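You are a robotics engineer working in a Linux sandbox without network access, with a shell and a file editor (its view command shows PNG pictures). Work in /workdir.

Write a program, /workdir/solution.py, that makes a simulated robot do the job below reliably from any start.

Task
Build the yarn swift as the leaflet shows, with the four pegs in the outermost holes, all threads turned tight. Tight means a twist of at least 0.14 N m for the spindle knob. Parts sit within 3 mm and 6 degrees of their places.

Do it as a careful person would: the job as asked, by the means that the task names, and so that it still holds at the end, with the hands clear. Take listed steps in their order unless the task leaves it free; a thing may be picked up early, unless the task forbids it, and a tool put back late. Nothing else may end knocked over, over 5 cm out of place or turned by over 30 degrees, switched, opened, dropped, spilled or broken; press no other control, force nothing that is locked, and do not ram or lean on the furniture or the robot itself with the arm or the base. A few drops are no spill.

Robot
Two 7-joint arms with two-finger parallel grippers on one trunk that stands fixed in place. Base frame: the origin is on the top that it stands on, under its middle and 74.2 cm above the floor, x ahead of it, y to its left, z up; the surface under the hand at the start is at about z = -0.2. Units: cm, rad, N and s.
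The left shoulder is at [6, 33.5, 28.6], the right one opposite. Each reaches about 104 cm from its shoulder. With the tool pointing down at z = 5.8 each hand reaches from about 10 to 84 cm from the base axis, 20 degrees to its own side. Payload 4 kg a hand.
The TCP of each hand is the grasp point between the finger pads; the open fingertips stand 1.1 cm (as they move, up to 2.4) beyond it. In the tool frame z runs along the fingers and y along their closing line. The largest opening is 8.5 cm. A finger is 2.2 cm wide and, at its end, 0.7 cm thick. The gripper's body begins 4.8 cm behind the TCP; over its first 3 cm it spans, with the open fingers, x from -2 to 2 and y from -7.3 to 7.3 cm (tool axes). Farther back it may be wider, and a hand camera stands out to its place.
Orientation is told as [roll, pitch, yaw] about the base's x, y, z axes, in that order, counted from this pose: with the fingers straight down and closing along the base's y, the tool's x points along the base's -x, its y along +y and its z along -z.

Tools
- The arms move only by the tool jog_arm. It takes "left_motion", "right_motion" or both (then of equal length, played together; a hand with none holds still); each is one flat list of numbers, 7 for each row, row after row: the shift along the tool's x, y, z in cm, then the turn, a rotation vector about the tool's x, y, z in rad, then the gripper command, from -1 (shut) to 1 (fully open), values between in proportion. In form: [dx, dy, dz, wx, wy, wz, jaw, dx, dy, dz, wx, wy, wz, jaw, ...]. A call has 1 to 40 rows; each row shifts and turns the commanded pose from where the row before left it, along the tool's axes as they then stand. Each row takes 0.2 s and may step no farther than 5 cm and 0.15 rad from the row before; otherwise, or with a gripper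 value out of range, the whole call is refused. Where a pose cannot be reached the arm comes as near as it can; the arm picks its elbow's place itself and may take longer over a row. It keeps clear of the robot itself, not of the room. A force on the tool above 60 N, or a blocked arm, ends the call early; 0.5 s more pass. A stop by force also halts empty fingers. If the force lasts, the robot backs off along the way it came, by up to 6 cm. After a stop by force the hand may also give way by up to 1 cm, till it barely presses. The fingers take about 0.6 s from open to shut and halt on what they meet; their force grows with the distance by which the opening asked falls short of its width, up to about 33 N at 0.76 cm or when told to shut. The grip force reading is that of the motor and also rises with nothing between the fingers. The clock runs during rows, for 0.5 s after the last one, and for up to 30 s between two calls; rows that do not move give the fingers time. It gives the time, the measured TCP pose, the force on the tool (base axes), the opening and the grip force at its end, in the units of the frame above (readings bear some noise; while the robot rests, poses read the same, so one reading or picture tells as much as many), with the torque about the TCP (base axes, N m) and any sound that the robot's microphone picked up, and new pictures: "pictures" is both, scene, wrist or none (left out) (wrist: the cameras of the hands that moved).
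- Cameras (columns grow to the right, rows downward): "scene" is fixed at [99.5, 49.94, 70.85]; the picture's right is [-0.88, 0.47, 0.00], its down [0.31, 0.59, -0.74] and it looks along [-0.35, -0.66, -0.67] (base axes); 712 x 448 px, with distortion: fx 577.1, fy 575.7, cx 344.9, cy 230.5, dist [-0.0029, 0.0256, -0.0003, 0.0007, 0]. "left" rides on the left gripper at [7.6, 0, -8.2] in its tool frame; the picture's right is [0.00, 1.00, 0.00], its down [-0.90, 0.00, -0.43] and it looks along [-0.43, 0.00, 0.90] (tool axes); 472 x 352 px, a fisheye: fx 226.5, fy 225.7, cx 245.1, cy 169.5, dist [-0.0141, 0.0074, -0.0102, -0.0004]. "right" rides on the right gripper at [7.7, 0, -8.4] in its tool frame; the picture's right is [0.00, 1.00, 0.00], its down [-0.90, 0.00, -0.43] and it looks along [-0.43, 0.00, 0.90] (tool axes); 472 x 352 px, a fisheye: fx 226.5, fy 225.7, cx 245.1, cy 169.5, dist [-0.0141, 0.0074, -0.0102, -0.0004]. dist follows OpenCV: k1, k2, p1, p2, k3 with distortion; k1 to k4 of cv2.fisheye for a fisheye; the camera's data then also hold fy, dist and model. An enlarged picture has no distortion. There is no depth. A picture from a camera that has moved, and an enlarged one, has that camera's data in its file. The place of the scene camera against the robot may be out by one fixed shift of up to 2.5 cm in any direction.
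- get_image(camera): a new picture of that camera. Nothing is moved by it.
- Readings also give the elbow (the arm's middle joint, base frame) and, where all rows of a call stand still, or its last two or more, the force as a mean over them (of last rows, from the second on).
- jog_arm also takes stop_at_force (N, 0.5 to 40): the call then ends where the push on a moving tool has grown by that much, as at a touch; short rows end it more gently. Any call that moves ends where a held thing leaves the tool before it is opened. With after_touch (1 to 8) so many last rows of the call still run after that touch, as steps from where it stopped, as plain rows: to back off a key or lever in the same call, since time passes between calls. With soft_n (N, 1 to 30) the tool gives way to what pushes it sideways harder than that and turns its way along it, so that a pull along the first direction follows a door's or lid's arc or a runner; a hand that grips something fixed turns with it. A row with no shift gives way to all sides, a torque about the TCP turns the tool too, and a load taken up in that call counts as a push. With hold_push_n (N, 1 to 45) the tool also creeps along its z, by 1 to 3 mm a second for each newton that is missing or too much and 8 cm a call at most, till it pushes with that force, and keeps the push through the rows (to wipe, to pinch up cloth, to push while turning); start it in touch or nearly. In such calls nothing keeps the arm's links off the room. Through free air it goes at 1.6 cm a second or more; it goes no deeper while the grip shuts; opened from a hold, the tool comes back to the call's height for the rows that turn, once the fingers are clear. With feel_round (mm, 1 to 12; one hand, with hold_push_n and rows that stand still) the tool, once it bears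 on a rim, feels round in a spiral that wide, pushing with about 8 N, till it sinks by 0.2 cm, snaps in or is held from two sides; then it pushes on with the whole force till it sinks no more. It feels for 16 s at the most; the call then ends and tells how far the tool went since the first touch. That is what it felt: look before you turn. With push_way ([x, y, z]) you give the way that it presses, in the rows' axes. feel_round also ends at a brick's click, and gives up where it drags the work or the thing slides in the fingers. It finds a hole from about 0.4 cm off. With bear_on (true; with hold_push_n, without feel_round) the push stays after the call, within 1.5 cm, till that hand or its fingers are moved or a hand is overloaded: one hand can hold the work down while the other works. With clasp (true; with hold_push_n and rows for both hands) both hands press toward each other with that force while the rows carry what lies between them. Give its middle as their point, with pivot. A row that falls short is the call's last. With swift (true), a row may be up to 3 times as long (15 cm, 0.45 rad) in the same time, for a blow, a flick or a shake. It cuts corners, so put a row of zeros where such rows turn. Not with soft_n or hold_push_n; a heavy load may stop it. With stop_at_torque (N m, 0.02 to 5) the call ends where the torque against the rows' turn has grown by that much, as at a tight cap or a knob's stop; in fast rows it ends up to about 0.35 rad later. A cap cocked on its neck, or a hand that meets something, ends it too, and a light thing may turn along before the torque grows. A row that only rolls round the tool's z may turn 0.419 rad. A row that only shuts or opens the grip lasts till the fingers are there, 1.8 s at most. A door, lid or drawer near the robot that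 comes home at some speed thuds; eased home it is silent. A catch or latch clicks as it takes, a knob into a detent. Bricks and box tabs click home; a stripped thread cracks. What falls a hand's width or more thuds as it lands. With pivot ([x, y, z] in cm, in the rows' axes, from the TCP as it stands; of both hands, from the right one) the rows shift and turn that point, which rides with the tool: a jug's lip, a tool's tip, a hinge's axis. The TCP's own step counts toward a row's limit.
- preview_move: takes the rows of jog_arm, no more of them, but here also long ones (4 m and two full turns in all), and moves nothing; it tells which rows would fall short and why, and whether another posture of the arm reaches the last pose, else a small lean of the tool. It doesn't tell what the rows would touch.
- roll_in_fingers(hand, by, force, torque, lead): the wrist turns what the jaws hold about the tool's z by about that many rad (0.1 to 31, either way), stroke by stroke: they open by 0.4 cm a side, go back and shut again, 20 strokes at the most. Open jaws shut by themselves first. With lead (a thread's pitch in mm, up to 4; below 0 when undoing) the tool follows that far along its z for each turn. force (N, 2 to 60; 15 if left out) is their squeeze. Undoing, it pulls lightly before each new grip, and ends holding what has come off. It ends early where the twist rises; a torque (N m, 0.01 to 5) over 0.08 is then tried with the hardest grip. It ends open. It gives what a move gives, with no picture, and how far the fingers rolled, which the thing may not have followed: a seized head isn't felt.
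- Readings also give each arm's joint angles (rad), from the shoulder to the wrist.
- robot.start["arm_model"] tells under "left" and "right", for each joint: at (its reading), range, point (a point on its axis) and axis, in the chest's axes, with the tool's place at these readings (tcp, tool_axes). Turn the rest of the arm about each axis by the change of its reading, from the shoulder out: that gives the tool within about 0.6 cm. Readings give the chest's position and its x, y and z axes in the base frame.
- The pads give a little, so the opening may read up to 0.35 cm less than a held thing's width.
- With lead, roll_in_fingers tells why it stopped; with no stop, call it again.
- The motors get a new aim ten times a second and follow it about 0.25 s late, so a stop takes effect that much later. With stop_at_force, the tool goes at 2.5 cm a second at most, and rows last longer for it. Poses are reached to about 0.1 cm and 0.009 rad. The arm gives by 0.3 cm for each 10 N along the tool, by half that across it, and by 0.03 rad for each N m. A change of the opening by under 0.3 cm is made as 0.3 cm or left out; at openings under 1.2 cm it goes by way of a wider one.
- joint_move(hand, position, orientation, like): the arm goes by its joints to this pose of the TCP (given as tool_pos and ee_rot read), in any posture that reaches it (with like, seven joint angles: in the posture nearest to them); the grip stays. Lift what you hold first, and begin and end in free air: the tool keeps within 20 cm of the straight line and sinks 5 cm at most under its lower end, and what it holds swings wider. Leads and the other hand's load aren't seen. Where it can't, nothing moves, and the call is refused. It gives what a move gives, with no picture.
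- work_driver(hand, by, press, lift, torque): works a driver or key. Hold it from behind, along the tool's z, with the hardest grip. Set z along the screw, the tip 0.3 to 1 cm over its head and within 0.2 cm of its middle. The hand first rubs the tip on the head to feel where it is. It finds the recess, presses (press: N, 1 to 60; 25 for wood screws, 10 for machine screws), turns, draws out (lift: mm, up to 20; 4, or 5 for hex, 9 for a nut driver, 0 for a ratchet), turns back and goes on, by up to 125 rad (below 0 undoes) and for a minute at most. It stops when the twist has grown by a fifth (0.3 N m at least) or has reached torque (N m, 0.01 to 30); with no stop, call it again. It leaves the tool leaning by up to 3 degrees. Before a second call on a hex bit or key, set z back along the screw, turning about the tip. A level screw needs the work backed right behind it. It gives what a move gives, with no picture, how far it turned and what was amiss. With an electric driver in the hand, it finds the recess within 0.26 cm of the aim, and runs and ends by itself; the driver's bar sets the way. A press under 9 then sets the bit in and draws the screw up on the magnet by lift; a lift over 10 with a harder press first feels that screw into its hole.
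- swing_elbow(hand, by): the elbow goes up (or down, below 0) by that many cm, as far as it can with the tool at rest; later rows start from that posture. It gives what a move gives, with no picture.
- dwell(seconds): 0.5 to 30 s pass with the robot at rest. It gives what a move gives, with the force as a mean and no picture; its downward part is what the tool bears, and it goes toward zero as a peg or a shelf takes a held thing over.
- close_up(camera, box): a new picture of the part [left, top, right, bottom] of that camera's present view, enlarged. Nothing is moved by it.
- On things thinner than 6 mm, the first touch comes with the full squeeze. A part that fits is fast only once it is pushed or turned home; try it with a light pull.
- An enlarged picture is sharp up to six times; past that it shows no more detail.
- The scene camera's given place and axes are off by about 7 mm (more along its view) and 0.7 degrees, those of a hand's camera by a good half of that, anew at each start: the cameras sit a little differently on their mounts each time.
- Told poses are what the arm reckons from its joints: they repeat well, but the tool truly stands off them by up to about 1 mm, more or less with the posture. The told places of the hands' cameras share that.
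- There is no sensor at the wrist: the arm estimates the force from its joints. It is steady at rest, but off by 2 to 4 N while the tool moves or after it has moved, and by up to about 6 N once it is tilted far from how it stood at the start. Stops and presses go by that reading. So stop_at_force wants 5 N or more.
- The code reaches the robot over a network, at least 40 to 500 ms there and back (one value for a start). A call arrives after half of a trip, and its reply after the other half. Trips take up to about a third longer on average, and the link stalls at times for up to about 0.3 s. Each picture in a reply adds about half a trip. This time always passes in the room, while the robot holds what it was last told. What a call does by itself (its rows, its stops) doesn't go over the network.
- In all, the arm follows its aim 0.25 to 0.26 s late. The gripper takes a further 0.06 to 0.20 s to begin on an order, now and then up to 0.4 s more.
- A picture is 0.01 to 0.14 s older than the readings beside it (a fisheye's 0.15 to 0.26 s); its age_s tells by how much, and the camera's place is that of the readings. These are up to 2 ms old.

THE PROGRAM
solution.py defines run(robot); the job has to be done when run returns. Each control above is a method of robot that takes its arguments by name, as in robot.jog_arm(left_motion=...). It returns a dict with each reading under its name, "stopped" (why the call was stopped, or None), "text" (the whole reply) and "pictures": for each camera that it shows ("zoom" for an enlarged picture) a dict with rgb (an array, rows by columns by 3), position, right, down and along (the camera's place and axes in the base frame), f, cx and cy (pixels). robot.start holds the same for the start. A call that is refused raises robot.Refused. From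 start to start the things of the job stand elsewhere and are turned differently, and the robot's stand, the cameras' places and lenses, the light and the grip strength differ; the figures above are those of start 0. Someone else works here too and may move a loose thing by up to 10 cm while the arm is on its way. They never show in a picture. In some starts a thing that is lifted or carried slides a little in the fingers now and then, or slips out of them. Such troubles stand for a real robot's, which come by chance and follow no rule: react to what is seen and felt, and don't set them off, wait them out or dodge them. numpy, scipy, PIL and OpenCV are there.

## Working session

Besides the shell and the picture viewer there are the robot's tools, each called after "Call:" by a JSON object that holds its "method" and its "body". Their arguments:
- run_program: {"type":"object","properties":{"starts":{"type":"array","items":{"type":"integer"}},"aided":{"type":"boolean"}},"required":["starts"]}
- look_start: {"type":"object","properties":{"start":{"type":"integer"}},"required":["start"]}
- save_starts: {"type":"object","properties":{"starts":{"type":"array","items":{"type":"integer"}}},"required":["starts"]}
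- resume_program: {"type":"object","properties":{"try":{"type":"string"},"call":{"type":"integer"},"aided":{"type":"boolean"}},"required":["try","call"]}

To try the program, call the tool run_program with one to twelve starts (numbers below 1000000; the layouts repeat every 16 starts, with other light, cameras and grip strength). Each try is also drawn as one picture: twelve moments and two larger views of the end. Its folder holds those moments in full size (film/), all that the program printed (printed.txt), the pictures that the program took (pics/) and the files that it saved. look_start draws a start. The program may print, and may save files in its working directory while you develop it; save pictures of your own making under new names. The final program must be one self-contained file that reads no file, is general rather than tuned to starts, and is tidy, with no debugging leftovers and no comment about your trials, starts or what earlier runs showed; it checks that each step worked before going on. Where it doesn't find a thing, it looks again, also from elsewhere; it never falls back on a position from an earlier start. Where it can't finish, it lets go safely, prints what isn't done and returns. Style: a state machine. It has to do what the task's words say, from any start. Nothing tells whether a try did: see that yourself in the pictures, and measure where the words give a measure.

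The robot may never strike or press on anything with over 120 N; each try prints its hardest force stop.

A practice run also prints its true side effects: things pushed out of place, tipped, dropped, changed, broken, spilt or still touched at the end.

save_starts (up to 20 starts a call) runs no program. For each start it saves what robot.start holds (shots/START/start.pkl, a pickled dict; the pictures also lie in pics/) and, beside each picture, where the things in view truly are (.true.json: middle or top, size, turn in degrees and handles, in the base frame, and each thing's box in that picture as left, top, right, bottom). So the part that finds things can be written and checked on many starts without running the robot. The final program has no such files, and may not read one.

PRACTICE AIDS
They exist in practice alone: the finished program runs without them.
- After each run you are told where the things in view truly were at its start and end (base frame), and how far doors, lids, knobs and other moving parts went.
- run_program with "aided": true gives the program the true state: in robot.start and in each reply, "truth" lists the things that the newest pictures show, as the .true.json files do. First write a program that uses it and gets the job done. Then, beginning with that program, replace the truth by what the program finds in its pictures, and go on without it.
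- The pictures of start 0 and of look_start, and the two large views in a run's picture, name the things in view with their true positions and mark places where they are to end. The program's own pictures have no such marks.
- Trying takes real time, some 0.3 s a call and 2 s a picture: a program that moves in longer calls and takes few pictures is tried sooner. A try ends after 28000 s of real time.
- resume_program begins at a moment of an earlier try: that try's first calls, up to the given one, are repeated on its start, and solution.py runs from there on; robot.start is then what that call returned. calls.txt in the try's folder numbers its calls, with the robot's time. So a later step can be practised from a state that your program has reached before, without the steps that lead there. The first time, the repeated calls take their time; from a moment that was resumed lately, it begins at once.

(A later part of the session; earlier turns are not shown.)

```bash
cd /workdir && cat src/a_head.py src/b_shapes.py src/c_view.py
```

```text
"""Build the yarn swift of the leaflet.

Order: cross foot, spacer bush, dark arm, pale arm, collar, knob, four pegs.

The hand cameras are calibrated on the board's felt. Parts are found in views from
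above and measured by fitting their edges, both where they lie and in the fingers.
Lengths are in cm, angles in rad; a pose is a 4 x 4 matrix in the base frame.
"""
from dataclasses import dataclass
from functools import cached_property
from itertools import combinations, product

import cv2
import numpy as np
from scipy import fft
from scipy.optimize import least_squares
from scipy.spatial.transform import Rotation


class Setback(Exception):
    """A step did not work out."""


def note(*words): print(*words, file=open('notes.txt', 'a'))  # dev
# ---------------------------------------------------------------- geometry

X, Y, Z = np.eye(3)


def pose(place=(0, 0, 0), turn=(0, 0, 0)):
    """A pose from a place and a rotation vector or matrix."""
    out = np.eye(4)
    out[:3, :3] = turn if np.ndim(turn) == 2 else cv2.Rodrigues(np.array(turn, float))[0]
    out[:3, 3] = place
    return out


def inverse(frame):
    return pose(-frame[:3, 3] @ frame[:3, :3], frame[:3, :3].T)


def apply(frame, points):
    return points @ frame[:3, :3].T + frame[:3, 3]


def shifted(frame, by):
    return pose(by) @ frame


def rotvec(frame):
    return Rotation.from_matrix(frame[:3, :3]).as_rotvec()


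def norm(v):
    return np.sqrt(np.sum(np.square(v), axis=-1))


def unit(v):
    return v / (norm(v)[..., None] + 1e-12)


def compass(angle):
    return np.stack([np.cos(angle), np.sin(angle), np.zeros_like(angle)], -1)


def bearing(v):
    return np.arctan2(v[1], v[0])


def wrap(angle, period=2 * np.pi):
    return (angle + period / 2) % period - period / 2


def swing(a, b):
    """The shortest rotation vector that takes direction a to direction b."""
    axis = np.cross(a, b)
    return unit(axis) * np.arctan2(norm(axis), a @ b)


def tilt(frame):
    return np.arccos(np.clip(frame[2, 2], -1, 1))


def at_height(place, z):
    return np.array([place[0], place[1], z], float)


def tool_pose(place, heading, lean=0.0):
    """The camera side faces `heading`; the fingers lean that way from straight down."""
    ahead = compass(heading)
    x = np.cos(lean) * ahead + np.sin(lean) * Z
    z = np.sin(lean) * ahead - np.cos(lean) * Z
    return pose(place, np.column_stack([x, np.cross(z, x), z]))


# ---------------------------------------------------------------- shapes

BOX_GRID = np.array(list(product(np.linspace(-1, 1, 5), repeat=3)))


def line(a, b, spacing=0.3):
    """An edge as rows of point and direction."""
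    a, b = np.array([a, b], float)
    count = int(norm(b - a) / spacing) + 1
    points = a + np.outer((np.arange(count) + 0.5) / count, b - a)
    return np.c_[points, np.tile(unit(b - a), (count, 1))]


def ring(centre, radius, count=36):
    angles = np.arange(count) * 2 * np.pi / count
    return np.c_[centre + radius * compass(angles), compass(angles + np.pi / 2)]


def rectangle(left, right, half_width, z, spacing=0.3):
    corners = [(left, -half_width, z), (right, -half_width, z),
               (right, half_width, z), (left, half_width, z)]
    return np.vstack([line(corners[i - 1], corners[i], spacing) for i in range(4)])


def box_distance(points, middle, half):
    out = np.abs(points - middle) - half
    return norm(np.maximum(out, 0)) + np.minimum(out.max(-1), 0)


def box_skin(middle, half, spacing=1.0):
    """Points all over the faces of a box."""
    points = np.array(list(product(*[np.linspace(-1, 1, int(2 * h / spacing) + 2) for h in half])))
    return middle + half * points[np.abs(points).max(1) == 1]


class Turned:
    """A solid of revolution about z. Its profile is a closed loop of (radius, height)."""

    def __init__(self, scale, *profile):
        self.profile = scale * np.array(profile, float)
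        self.radius, self.top = self.profile.max(0)
        self.bottom = self.profile[:, 1].min()
        self.middle = Z * (self.top + self.bottom) / 2
        self.half = np.array([self.radius, self.radius, (self.top - self.bottom) / 2])
        self.rings = np.vstack([ring(z * Z, r) for r, z in self.profile if r > 0])
        self.skin = np.vstack([ring(z * Z, r, 8)[:, :3] for a, b in self.walls()
                               for r, z in np.linspace(a, b, int(norm(b - a)) + 2)])

    def walls(self):
        return zip(self.profile, np.roll(self.profile, -1, axis=0))

    def edges(self, eye):
        found = [self.rings]
        for (r0, z0), (r1, z1) in self.walls():
            if z1 - z0 < 0.25:
                continue
            cosine = (r0 + (r1 - r0) * (eye[2] - z0) / (z1 - z0)) / (norm(eye[:2]) + 1e-9)
            if abs(cosine) < 0.95:
                for out in compass(bearing(eye) + np.arccos(cosine) * np.array([-1, 1])):
                    found.append(line(r0 * out + z0 * Z, r1 * out + z1 * Z, 0.12))
        return np.vstack(found)

    def distance(self, points):
        at = np.c_[norm(points[:, :2]) + 1e-6, points[:, 2]]
        nearest, inside = np.full(len(at), np.inf), np.zeros(len(at), bool)
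        for a, b in self.walls():
            if a[0] > 0 or b[0] > 0:
                share = np.clip((at - a) @ (b - a) / norm(b - a) ** 2, 0, 1)
                nearest = np.minimum(nearest, norm(at - a - np.outer(share, b - a)))
            if a[1] != b[1]:
                crossing = a[0] + (at[:, 1] - a[1]) * (b[0] - a[0]) / (b[1] - a[1])
                inside ^= ((a[1] > at[:, 1]) != (b[1] > at[:, 1])) & (at[:, 0] < crossing)
        return np.where(inside, -nearest, nearest)


class Bar:
    """A bar along x, with holes (place, radius) and a half-lap notch above (1) or below (-1)."""

    def __init__(self, scale, length, notch, holes):
        self.half = scale * np.array([length / 2, 1.8, 1.0])
        self.middle, self.bottom, self.top = scale * Z, 0.0, 2.0 * scale
        self.notch, self.holes = notch, scale * np.reshape(holes, (-1, 2))
        self.lap, self.mouth = 1.84 * scale, 2.04 * scale
        self.skin = box_skin(self.middle, self.half)
        self.skin = self.skin[self.distance(self.skin) < 0.01]
        end, side, mid = self.half
        cut_face, whole_face = mid + notch * mid, mid - notch * mid
        found = [rectangle(-end, end, side, whole_face), rectangle(-self.lap, self.lap, side, mid),
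                 rectangle(-end, -self.mouth, side, cut_face), rectangle(self.mouth, end, side, cut_face)]
        for place, radius in self.holes:
            for z in (whole_face, cut_face if place else mid):
                found.append(ring(place * X + z * Z, radius))
        self.lines = np.vstack(found)

    def edges(self, eye):
        return self.lines

    def distance(self, points):
        lap = box_distance(points, self.middle * (1 + self.notch), (self.lap, 9, self.half[2]))
        out = np.maximum(box_distance(points, self.middle, self.half), -lap)
        for place, radius in self.holes:
            out = np.maximum(out, radius - np.hypot(points[:, 0] - place, points[:, 1]))
        return out


class Block:
    """A plain box whose top face has an outline, and a rim inside that if given."""

    def __init__(self, scale, length, width, bottom, top, rim=0.0):
        self.bottom, self.top = scale * bottom, scale * top
        self.middle = Z * (self.top + self.bottom) / 2
        self.half = scale * np.array([length, width, top - bottom]) / 2
        x, y, _ = self.half
        self.lines = np.vstack([rectangle(inset - x, x - inset, y - inset, self.top, x / 60 + 0.2)
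                                for inset in {0.0, rim * scale}])

    def edges(self, eye):
        return self.lines

    def distance(self, points):
        return box_distance(points, self.middle, self.half)


class Group:
    """Bodies that move as one."""

    def __init__(self, *bodies):
        self.bodies = bodies
        corners = np.vstack([apply(b.pose, b.shape.middle + b.shape.half * BOX_GRID) for b in bodies])
        self.half = np.ptp(corners, axis=0) / 2
        self.middle = corners.min(0) + self.half

    def edges(self, eye):
        return np.vstack([body.edges(eye) for body in self.bodies])

    def distance(self, points):
        return np.min([body.distance(points) for body in self.bodies], axis=0)


def kit(scale):
    """The shapes of the kit. A part's origin is the middle of the face that it sits on."""
    bore = [(0, 0.45)]
    holes = bore + [(side * place, 0.5) for side in (-1, 1) for place in (12, 15, 18)]

    def sleeve(radius, height):
        return Turned(scale, (0.55, 0), (radius, 0), (radius, height - 0.04), (radius - 0.04, height),
                      (0.55, height), (0.45, height - 0.1), (0.45, 0.1))

    rack = Body(Block(scale, 3.6, 27, 0, 2), pose(37.25 * scale * X))
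    spindle = Turned(scale, (0, 1), (0.4, 1), (0.4, 9.1), (0.295, 9.2), (0, 9.2))
    return {
        "board": Group(Body(Block(scale, 82, 33, -1, 0, rim=0.4), pose()), rack),
        "base": Group(Body(Bar(scale, 26, 1, []), pose()), Body(spindle, pose())),
        "spindle": spindle,
        "cross foot": Bar(scale, 26, -1, bore),
        "dark arm": Bar(scale, 40, 1, holes),
        "pale arm": Bar(scale, 40, -1, holes),
        "bush": sleeve(1.59, 2.8),
        "collar": sleeve(1.5, 1.0),
        "knob": Turned(scale, (0.45, 0), (1.66, 0), (1.66, 2.14), (1.6, 2.2), (0, 2.2), (0, 1.6), (0.45, 1.6)),
        "peg": Turned(scale, (0, -1.6), (0.37, -1.6), (0.47, -1.5), (0.47, 0), (1.1, 0), (1.1, 0.3),
                      (0.7, 1.25), (0.7, 7.9), (0.95, 9.05), (0.5, 9.6), (0, 9.6)),
    }


@dataclass(eq=False)
class Body:
    """A shape at a pose. `support` is the share of its edges that pictures bore out."""
    shape: object
    pose: np.ndarray
    support: float = 0.0
    growth: float = 1.0

    @property
    def place(self):
        return self.pose[:3, 3]

    @property
    def middle(self):
        return apply(self.pose, self.shape.middle)

    def at(self, frame):
        return Body(self.shape, frame)

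    def edges(self, eye):
        local = self.shape.edges(apply(inverse(self.pose), eye))
        return np.c_[apply(self.pose, local[:, :3]), local[:, 3:] @ self.pose[:3, :3].T]

    def distance(self, points):
        local = apply(inverse(self.pose), points)
        out = box_distance(local, self.shape.middle, self.shape.half)
        near = out < 1.0
        if near.any():
            out[near] = self.shape.distance(local[near])
        return out


def distance_to(bodies, points, limit=3.0):
    """How far the points are from the nearest of the bodies, up to a limit."""
    out = np.full(points.shape[:-1], limit)
    low, high = points.reshape(-1, 3).min(0) - limit, points.reshape(-1, 3).max(0) + limit
    for body in bodies:
        half = np.abs(body.pose[:3, :3]) @ body.shape.half
        if np.all(body.middle + half > low) and np.all(body.middle - half < high):
            out = np.minimum(out, body.distance(points))
    return out


def fingertip(gap):
    """How far the fingertips stand beyond the TCP."""
    return np.sqrt(5.715 ** 2 - (gap / 2 - 0.55) ** 2) - 3.255


def hand_boxes(gap):
    """The hand as boxes (middle, half size) in the tool frame: fingers, palm, cameras, wrist."""
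    tip, side = fingertip(gap), gap / 2
    spans = [((-1.1, 1.1), (side, side + 0.75), (tip - 0.7, tip)),
             ((-1.1, 1.1), (side, side + 1.4), (tip - 3.8, tip - 0.7)),
             ((-1.8, 1.8), (side, side + 3.3), (tip - 5.0, tip - 3.8)),
             ((-1.9, 1.9), (side * 0.6, side * 0.6 + 4.7), (-4.8, tip - 5.0))]
    spans += [(x, (-y[1], -y[0]), z) for x, y, z in spans]
    spans += [((-2.0, 2.0), (-7.0, 7.0), (-9.0, -4.8)),
              ((4.0, 9.9), (-1.4, 1.4), (-11.5, -8.2)),
              ((-5.6, -3.0), (-1.9, 1.9), (-12.0, -8.1)),
              ((3.0, 8.1), (-4.8, 4.8), (-16.5, -14.1)),
              ((-3.8, 3.8), (-3.8, 3.8), (-34.0, -9.8))]
    return [(np.mean(s, 1), np.ptp(s, axis=1) / 2) for s in np.array(spans)]


# ---------------------------------------------------------------- pictures

class View:
    """A hand camera's picture. `fix` corrects the told pose of the camera."""

    def __init__(self, picture, fix, tool, gap):
        self.rgb = picture["rgb"].astype(np.float32)
        axes = np.column_stack([picture[k] for k in ("right", "down", "along")])
        self.told = pose(picture["position"], Rotation.from_matrix(axes).as_matrix())
        self.pose = self.told @ fix
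        self.focal = np.array([picture["f"], picture.get("fy", picture["f"])])
        self.centre = np.array([picture["cx"], picture["cy"]]) - 0.5
        self.fisheye = picture["dist"] if picture.get("model") == "fisheye" else None
        self.tool, self.gap = tool, gap

    def project(self, points):
        """Pixels of points, and which of them lie within the picture."""
        local = apply(inverse(self.pose), np.asarray(points, float))
        off_axis = norm(local[..., :2]) + 1e-9
        angle = np.arctan2(off_axis, local[..., 2])
        if self.fisheye is None:
            radius = np.tan(np.minimum(angle, 1.4))
        else:
            a = np.minimum(angle, 1.3)
            radius = a * (1 + a * a * np.polyval(self.fisheye[::-1], a * a))
        pixels = self.centre + self.focal * local[..., :2] * (radius / off_axis)[..., None]
        size = np.array(self.rgb.shape[1::-1])
        return pixels, (angle < 1.02) & np.all((pixels > 2) & (pixels < size - 3), axis=-1)

    def sample(self, pixels, image=None):
        return cv2.remap(self.rgb if image is None else image, pixels.astype(np.float32), None,
                         cv2.INTER_LINEAR, borderMode=cv2.BORDER_REPLICATE)

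    @cached_property
    def open_area(self):
        """1 where the picture shows something other than the hand itself."""
        mask = np.ones(self.rgb.shape[:2], np.uint8)
        for middle, half in hand_boxes(self.gap)[:9]:
            pixels, _ = self.project(apply(self.tool, middle + half * BOX_GRID))
            cv2.fillConvexPoly(mask, cv2.convexHull(pixels.round().astype(np.int32)), 0)
        return mask

    @cached_property
    def slopes(self):
        """The colours' gradients along columns and rows, in units of what grain and texture give."""
        smooth = blur(np.sqrt(self.rgb + 12), 1.3 if self.fisheye is None else 0.6)
        slopes = [cv2.Scharr(smooth, -1, *order) for order in ((1, 0), (0, 1))]
        size = np.hypot(norm(slopes[0]), norm(slopes[1]))
        grain = 2 * np.percentile(size[20:200, 100:-100], 35) + 0.5
        return [slope * self.open_area[..., None] / np.float32(grain) for slope in slopes]

    def shows(self, points):
        """Pixels of points, and which are neither outside the picture nor behind the hand."""
        pixels, inside = self.project(points)
        index = np.where(inside[..., None], pixels, 0).astype(int)
        return pixels, inside & (self.open_area[index[..., 1], index[..., 0]] > 0)

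    def merit(self, points):
        """Greater where the points are seen from near and from straight above."""
        sight = self.pose[:3, 3] - points
        return 30 * np.maximum(sight[..., 2], 0) ** 3 / norm(sight) ** 4

    def from_above(self, points):
        """The picture redrawn on a grid of points, and where that is valid."""
        pixels, valid = self.shows(points)
        return self.sample(pixels), valid


def grid(frame, half_x, half_y, step):
    """Points on the x-y plane of a frame: rows along y, columns along x."""
    x, y = np.meshgrid(np.arange(-half_x, half_x, step), np.arange(-half_y, half_y, step))
    return apply(frame, np.dstack([x, y, np.zeros_like(x)]))


def blur(image, sigma):
    return cv2.GaussianBlur(np.asarray(image, np.float32), (0, 0), sigma)


def vertex(before, here, after):
    """Where a parabola through three samples peaks, counted from the middle one."""
    return np.clip(0.5 * (after - before) / np.maximum(2 * here - before - after, 1e-9), -1, 1)
```

```bash
cd /workdir && cat src/d1_calib.py src/d2_fit.py src/d3_find.py src/e_arm.py
```

```text
# ---------------------------------------------------------------- camera calibration

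def felt_texture(view, points, on_board):
    """The fine pattern of the felt on a grid of points; zero where there is no felt in sight."""
    image, valid = view.from_above(points)
    valid &= on_board & (unit(view.pose[:3, 3] - points)[..., 2] > 0.62)
    if valid.sum() < 100:
        return np.zeros(valid.shape, np.float32)
    levels = np.log(image + 10)
    blue, shade = blur(levels[..., 2] - levels[..., 0], 1), levels.mean(-1)
    felt = valid & (blue > np.percentile(blue[valid], 65) - 0.2)
    felt &= np.abs(blur(shade, 1) - blur(shade, 4)) < 0.09
    felt = cv2.erode(felt.astype(np.float32), np.ones((5, 5)))
    fine, coarse = (blur(shade * felt, s) / (blur(felt, s) + 1e-6) for s in (1, 4))
    return (fine - coarse) * felt


def felt_matches(views, board, reach, step=0.125, half=15):
    """Spots of felt seen in two views: the views' numbers and the two lines of sight."""
    points = grid(board.pose, board.shape.half[0] + 2, board.shape.half[1] + 2, step)
    on_board = board.distance(points - 0.45 * Z) < -0.35
    textures = [felt_texture(view, points, on_board) for view in views]
    reach, matches = int(reach / step), []
    spots = [range(half + reach, n - half - reach, half) for n in on_board.shape]
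    for (i, j), row, col in product(combinations(range(len(views)), 2), *spots):
        patch, window = (textures[k][row - n:row + n, col - n:col + n]
                         for k, n in ((i, half), (j, half + reach)))
        if np.mean(patch != 0) < 0.7 or np.mean(window != 0) < 0.5:
            continue
        score = cv2.matchTemplate(window, patch, cv2.TM_CCORR_NORMED)
        _, best, _, (u, v) = cv2.minMaxLoc(score)
        if best > 0.55 and 0 < min(u, v) and max(u, v) < 2 * reach:
            shift = np.array([u + vertex(*score[v, u - 1:u + 2]), v + vertex(*score[v - 1:v + 2, u])])
            spot = points[row, col]
            twin = spot + board.pose[:3, :2] @ (shift - reach) * step
            matches.append(((i, j), (apply(inverse(views[i].pose), spot), apply(inverse(views[j].pose), twin))))
    return [np.array(column) for column in zip(*matches)]


def calibrate(views, board):
    """Correct one camera's place so that its views agree on the felt. Returns it and the felt's height."""
    told = np.array([view.told for view in views])
    height, found = board.place[2], np.zeros(6)
    for reach in (1.75, 0.5):
        matches = felt_matches(views, board.at(shifted(board.pose, (height - board.place[2]) * Z)), reach)
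        if not matches or len(matches[0]) < 25:
            raise Setback("too little of the felt is in sight")
        pairs, rays = matches

        def misfit(values):
            cameras = (told @ pose(values[:3], values[3:6]))[pairs]
            eyes, ways = cameras[..., :3, 3], np.einsum("nkij,nkj->nki", cameras[..., :3, :3], rays)
            hits = eyes + ways * ((values[6] - eyes[..., 2]) / ways[..., 2])[..., None]
            return np.r_[(hits[:, 0] - hits[:, 1])[:, :2].ravel(), 0.05 * values[:3], 2 * values[3:6]]

        values = np.r_[found, height]
        for loss, scale in (("soft_l1", 0.1), ("cauchy", 0.07)):
            values = least_squares(misfit, values, loss=loss, f_scale=scale).x
        found, height = values[:6], values[6]
        for view in views:
            view.pose = view.told @ pose(found[:3], found[3:])
    note("calib", len(pairs), values[:3], values[3:6] * 1000, height, np.median(np.abs(misfit(values))))  # dev
    return pose(found[:3], found[3:]), height


# ---------------------------------------------------------------- measuring by edges

SIGHT_STEPS = 0.04 + 14 * np.linspace(0, 1, 40) ** 2


def edges_in_sight(body, view, others, most=320):
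    """Points and directions of the body's edges that nothing hides from a view."""
    eye = view.pose[:3, 3]
    points, along = np.hsplit(body.edges(eye), 2)
    keep = np.flatnonzero(view.shows(points)[1] & (norm(np.cross(unit(eye - points), along)) > 0.3))
    keep = keep[::len(keep) // (2 * most) + 1]
    if len(keep):
        sight = points[keep, None] + unit(eye - points[keep])[:, None] * SIGHT_STEPS[:, None]
        keep = keep[(body.distance(sight).min(1) > -0.008) & (distance_to(others, sight, 0.1)[:, 4:].min(1) > 0)]
    return points[keep], along[keep]


def edge_evidence(body, view, others, reach):
    """For each edge point: the way across it, its scale, and offsets (cm) and strengths of edges nearby."""
    points, along = edges_in_sight(body, view, others)
    if len(points) < 8:
        return None
    across = unit(np.cross(along, points - view.pose[:3, 3]))
    pixels, ahead, aside = (view.project(points + 0.01 * way)[0] for way in (0, along, across))
    tangent = unit(ahead - pixels)
    normal = tangent[:, ::-1] * (1, -1)
    per_cm = np.sum((aside - pixels) * normal, axis=1) / 0.01
    count = int(reach * np.median(np.abs(per_cm))) + 4
    steps = np.arange(-count, count + 1)
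    probes = pixels[:, None] + steps[:, None] * normal[:, None]
    slope = np.stack([view.sample(probes, image) for image in view.slopes], -1)
    sharp, skew = (norm(np.einsum("nmcd,nd->nmc", slope, way)) for way in (normal, tangent))
    before, here, after = sharp[:, :-2], sharp[:, 1:-1], sharp[:, 2:]
    strength = here ** 2 / (here ** 2 + 1 + 6 * skew[:, 1:-1] ** 2) * (here >= before) * (here > after)
    strength *= 0.7 + 0.3 * here / (here + 4)
    offsets = (steps[1:-1] + vertex(before, here, after)) / per_cm[:, None]
    best = np.argsort(np.abs(offsets) / (20 * reach) - strength, axis=1)[:, :5]
    return (points, across, np.abs(per_cm),
            np.take_along_axis(offsets, best, 1), np.take_along_axis(strength, best, 1))


def fit(body, views, shift, turn, others=(), about=None, growth=0.0):
    """Move a body until its edges lie on those in the views.

    `shift`, `turn` and `growth` tell how far off it may be, along the axes of the frame `about`.
    """
    about = pose(body.middle, body.pose[:3, :3]) if about is None else about
    spread = np.r_[np.broadcast_to(shift, 3), np.broadcast_to(turn, 3), growth] + 1e-6
    relative, values = inverse(about) @ body.pose, np.zeros(7)
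    reach = np.clip(2 * max(spread[:3].max(), 2 * spread[3:6].max()), 0.3, 4)
    trials = np.random.default_rng(0).normal(size=(40, 7)) * np.linspace(0, 1.1, 40)[:, None] ** 0.4
    result, last = Body(body.shape, body.pose), False
    while True:
        seen = [e for e in (edge_evidence(result, view, others, reach) for view in views) if e]
        if not seen:
            return Body(body.shape, body.pose)
        points, across, per_cm, offsets, strength = (np.concatenate(column) for column in zip(*seen))
        frame = result.pose @ inverse(relative)
        points, across = apply(inverse(frame), points), across @ frame[:3, :3]
        lever = np.c_[across, np.cross(points, across), np.sum(points * across, axis=1)] * spread
        outer = (lever[:, :, None] * lever[:, None]).reshape(-1, 49)
        steps = trials * np.minimum(1, 0.5 * reach / (np.abs(lever).max(0) + 1e-9))
        steps = steps[:1 if last else None]
        for width in np.geomspace(reach / 4, reach / 9, 10):
            variance = width ** 2 + (0.6 / per_cm) ** 2
            miss = offsets - (steps @ lever.T)[..., None]
            match = strength * np.exp(-0.5 * miss ** 2 / variance[:, None])
            weight = 0.25 * match / (match.sum(-1, keepdims=True) + 0.2) / variance[:, None]
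            stiffness = (weight.sum(-1) @ outer).reshape(-1, 7, 7) + np.eye(7)
            pull = np.sum(weight * miss, axis=-1) @ lever - (values + steps)
            steps = steps + np.linalg.solve(stiffness, pull[..., None])[..., 0]
        support = match.max(-1).mean(-1)
        best = np.argmax(support - 0.002 * norm(values + steps) ** 2)
        values, change = values + steps[best], steps[best] * spread
        result = Body(body.shape, frame @ pose(change[:3], change[3:6]) @ relative,
                      support[best] * min(1, len(points) / 30), 1 + change[6])
        if last or growth:
            return result
        reach, last = max(reach / 2.5, 0.15), reach < 0.4


# ---------------------------------------------------------------- finding things

def edge_field(views, points):
    """Edges that the views show on a level grid, as complex numbers at twice their angle."""
    field, total = 0, 1e-3
    for view in views:
        image, valid = view.from_above(points)
        smooth = blur(np.sqrt(image + 12), 0.7)
        slope = cv2.Sobel(smooth, -1, 1, 0) + 1j * cv2.Sobel(smooth, -1, 0, 1)
        doubled = -np.sum(slope ** 2, axis=-1)
        weight = cv2.erode(valid.astype(np.uint8), np.ones((5, 5))) * view.merit(points)
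        field, total = field + weight * doubled / (np.abs(doubled) + 12), total + weight
    return field / total


def match_outlines(bodies, views, area, half_size, step, count):
    """Shift bodies (one shape, variously turned) to where their outlines suit the views best."""
    outlines = []
    for body in bodies:
        edges = body.edges(body.middle + (0.1, 0, 300))
        edges = edges[::len(edges) // 500 + 1]
        outlines.append(edges[body.distance(edges[:, None, :3] + np.outer((0.1, 0.9, 1.5), Z)).min(1) > 0.02])
    points = grid(shifted(area, np.median(outlines[0][:, 2]) * Z), *half_size, step)
    size = [fft.next_fast_len(n + int(norm(bodies[0].shape.half) / step)) for n in points.shape[:2]]
    soften = np.exp(-20 * np.add.outer(fft.fftfreq(size[0]) ** 2, fft.fftfreq(size[1]) ** 2))
    spectrum = (fft.fft2(edge_field(views, points), size) * soften).astype(np.complex64)
    best, which = np.zeros(points.shape[:2], np.float32), np.zeros(points.shape[:2], int)
    for number, edges in enumerate(outlines):
        template = np.zeros(size, np.complex64)
        cells = np.round(edges[:, :2] / step).astype(int)
        np.add.at(template, (cells[:, 1], cells[:, 0]), (edges[:, 3] + 1j * edges[:, 4]) ** 2 / len(edges))
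        score = fft.ifft2(spectrum * fft.fft2(template).conj()).real[:best.shape[0], :best.shape[1]]
        which[score > best] = number
        best = np.maximum(best, score)
    rows, cols = np.nonzero((best == cv2.dilate(best, np.ones((9, 9)))) & (best > 0))
    peaks = sorted(zip(best[rows, cols], rows, cols), reverse=True)[:count]
    return [(which[row, col], pose(at_height(points[row, col], area[2, 3]), area[:3, :3])
             @ bodies[which[row, col]].pose, score) for score, row, col in peaks]


def size_board(frame, scale, views, doubts, height_doubt):
    """Fit the board's pose and size, trusting the last result more each round."""
    for doubt in doubts:
        board = fit(Body(kit(scale)["board"], frame), views, (doubt, doubt, height_doubt),
                    (0, 0, doubt / 40), about=frame, growth=doubt / 40)
        frame, scale = board.pose, scale * board.growth
    return Body(kit(scale)["board"], frame, board.support), scale


def find_board(views, height, height_doubt):
    """The board and the kit's scale."""
    scales, yaws = (0.9, 0.925, 0.95, 0.975, 1.0, 1.025), np.arange(0, np.pi, 0.025)
    bodies = [Body(shape, pose(turn=yaw * Z)) for shape in (kit(s)["board"] for s in scales) for yaw in yaws]
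    found = []
    for number, frame, score in match_outlines(bodies, views, pose((52, 0, height)), (55, 70), 0.5, 4):
        for flip in (0, np.pi):
            board, scale = size_board(frame @ pose(turn=flip * Z), scales[number // len(yaws)], views,
                                      (1.0, 0.6, 0.3 + height_doubt), height_doubt)
            found.append((score * board.support, board, scale))
    note([(round(float(a), 2), round(float(b.support), 2)) for a, b, _ in found])  # dev
    return max(found, key=lambda entry: entry[0])[1:]


# ---------------------------------------------------------------- arms

WIDE_OPEN = 8.5
WRIST = 31.0
REACH = 71.5


def split(tool):
    """A tool's attitude as the heading of its camera side and a swing from straight down."""
    lean = swing(-Z, tool[:3, 2])
    return bearing(pose(turn=-lean)[:3, :3] @ tool[:3, 0]), lean


def blend(a, b, share):
    step = inverse(a) @ b
    return a @ pose(share * step[:3, 3], share * rotvec(step))


class Arm:
    """One arm with its gripper and camera. `aim` is the commanded pose, `tool` the read one."""

    def __init__(self, robot, side):
        self.robot, self.side = robot, side
        self.sign = 1 if side == "left" else -1
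        start = robot.start
        self.shoulder = np.add(start["arm_model"][side]["point"][1], start["chest position"])
        self.opening, self.fix = WIDE_OPEN, np.eye(4)
        self.read(start)
        self.aim = self.tool
        self.first_view = self.view_of(start["pictures"][side])
        self.mount = inverse(self.tool) @ self.first_view.told

    def read(self, reply):
        reading = lambda name: np.array(reply[f"{self.side}_{name}"])
        turn = Rotation.from_euler("xyz", reading("ee_rot")).as_matrix() @ np.diag([-1, 1, -1])
        self.tool = pose(reading("tool_pos"), turn)
        self.gap, self.force = float(reading("finger_gap")), reading("force")
        self.moment, self.roll = reading("moment"), -self.sign * reading("joint angles")[6]
        return reply

    def twist(self, tool):
        """About the last joint's angle; it is zero with the camera away from the shoulder."""
        wrist = apply(tool, -WRIST * Z) - self.shoulder
        return wrap(split(tool)[0] - bearing(wrist))

    def strain(self, tool):
        """How awkward a pose is for this arm; infinite where it is out of reach."""
        wrist = apply(tool, -WRIST * Z) - self.shoulder
        stretch, twist = norm(wrist), abs(self.twist(tool))
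        if not 30 < stretch < REACH or twist > 2.6:
            return np.inf
        slope = np.arcsin(wrist[2] / stretch) - np.arccos((stretch ** 2 - 785) / (62.9 * stretch))
        forearm = np.cos(slope) * compass(bearing(wrist)) + np.sin(slope) * Z
        bend = np.arccos(forearm @ tool[:3, 2])
        if bend > 1.95:
            return np.inf
        return 0.1 * twist ** 2 + max(stretch - 66, 0) / 10 + 3 * max(0.5 - bend, 0)

    def route(self, start, goals, step=4.5):
        """Poses a row apart that lead through the goals, without winding the wrist over its stop."""
        poses, twist = [start], self.twist(start)
        if start is self.aim:
            twist = self.roll + wrap(twist - self.roll)
        for goal in goals:
            origin = poses[-1]
            (heading, lean), (last_heading, last_lean) = split(origin), split(goal)
            turn = self.twist(goal) - twist
            twist += turn
            turn += wrap(last_heading - heading - turn)
            shift = goal[:3, 3] - origin[:3, 3]
            rows = int(max(norm(shift) / step, np.hypot(turn, norm(last_lean - lean)) / 0.14)) + 1
            while True:
                leg = [pose(origin[:3, 3] + k * shift, lean + k * (last_lean - lean))
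                       @ tool_pose((0, 0, 0), heading + k * turn) for k in np.linspace(0, 1, rows + 1)]
                if max(norm(rotvec(inverse(a) @ b)) for a, b in zip(leg, leg[1:])) < 0.149:
                    break
                rows += 1
            poses += leg[1:]
        return poses[1:]

    def move(self, *goals, step=4.5, opening=None, rest=0, **options):
        """Go through the goals. Returns why the robot stopped early, or None."""
        poses = self.route(self.aim, goals, step)
        poses += [poses[-1] if poses else self.aim] * rest
        return self.follow(poses or [self.aim], opening, **options)

    def follow(self, poses, opening=None, **options):
        if opening is not None:
            self.opening = np.clip(opening, 0, WIDE_OPEN)
        for first in range(0, len(poses), 40):
            path = [self.aim] + poses[first:first + 40]
            steps = [inverse(a) @ b for a, b in zip(path, path[1:])]
            rows = [[*s[:3, 3], *rotvec(s), 2 * self.opening / WIDE_OPEN - 1] for s in steps]
            motion = {f"{self.side}_motion": np.round(rows, 6).ravel().tolist()}
            stopped = self.read(self.robot.jog_arm(**motion, **options))["stopped"]
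            if stopped:
                self.aim = self.tool
                return stopped
            self.aim = blend(path[-1], self.tool, 0.3)
            if norm(path[-1][:3, 3] - self.tool[:3, 3]) > 1.5:
                self.aim = self.tool
                return "the arm fell short"
        return None

    def view_of(self, picture):
        return View(picture, self.fix, self.tool, self.gap)

    def look(self):
        return self.view_of(self.robot.get_image(camera=self.side)["pictures"][self.side])

    def close_up(self, points, margin):
        """An enlarged picture that takes in the points and a margin (cm) round them."""
        eye = self.tool @ self.mount @ self.fix
        points = np.reshape(points, (-1, 3))
        pixels, _ = self.first_view.project(apply(self.first_view.pose @ inverse(eye), points))
        size = np.array(self.first_view.rgb.shape[1::-1])
        rim = margin * self.first_view.focal[0] / norm(points - eye[:3, 3]).min()
        half = np.clip(np.ptp(pixels, axis=0).max() / 2 + rim, 40, 140)
        middle = np.clip((pixels.min(0) + pixels.max(0)) / 2, half, size - half)
        box = np.r_[middle - half, middle + half].astype(int).tolist()
        return self.view_of(self.robot.close_up(camera=self.side, box=box)["pictures"]["zoom"])

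    def viewpoint(self, point, distance, twist, lean):
        """A tool pose from which the camera looks at the point, drawn in until it is in reach."""
        tool = tool_pose(point, bearing(point - self.shoulder) + twist, lean)
        tool = shifted(tool, point - apply(tool @ self.mount, distance * Z))
        for _ in range(40):
            wrist = apply(tool, -WRIST * Z) - self.shoulder
            if norm(wrist) < REACH - 2:
                break
            tool = shifted(tool, -compass(bearing(wrist)))
        return tool

    def rest_pose(self):
        return tool_pose(self.shoulder + (42, 14 * self.sign, 4), -0.6 * self.sign)
```

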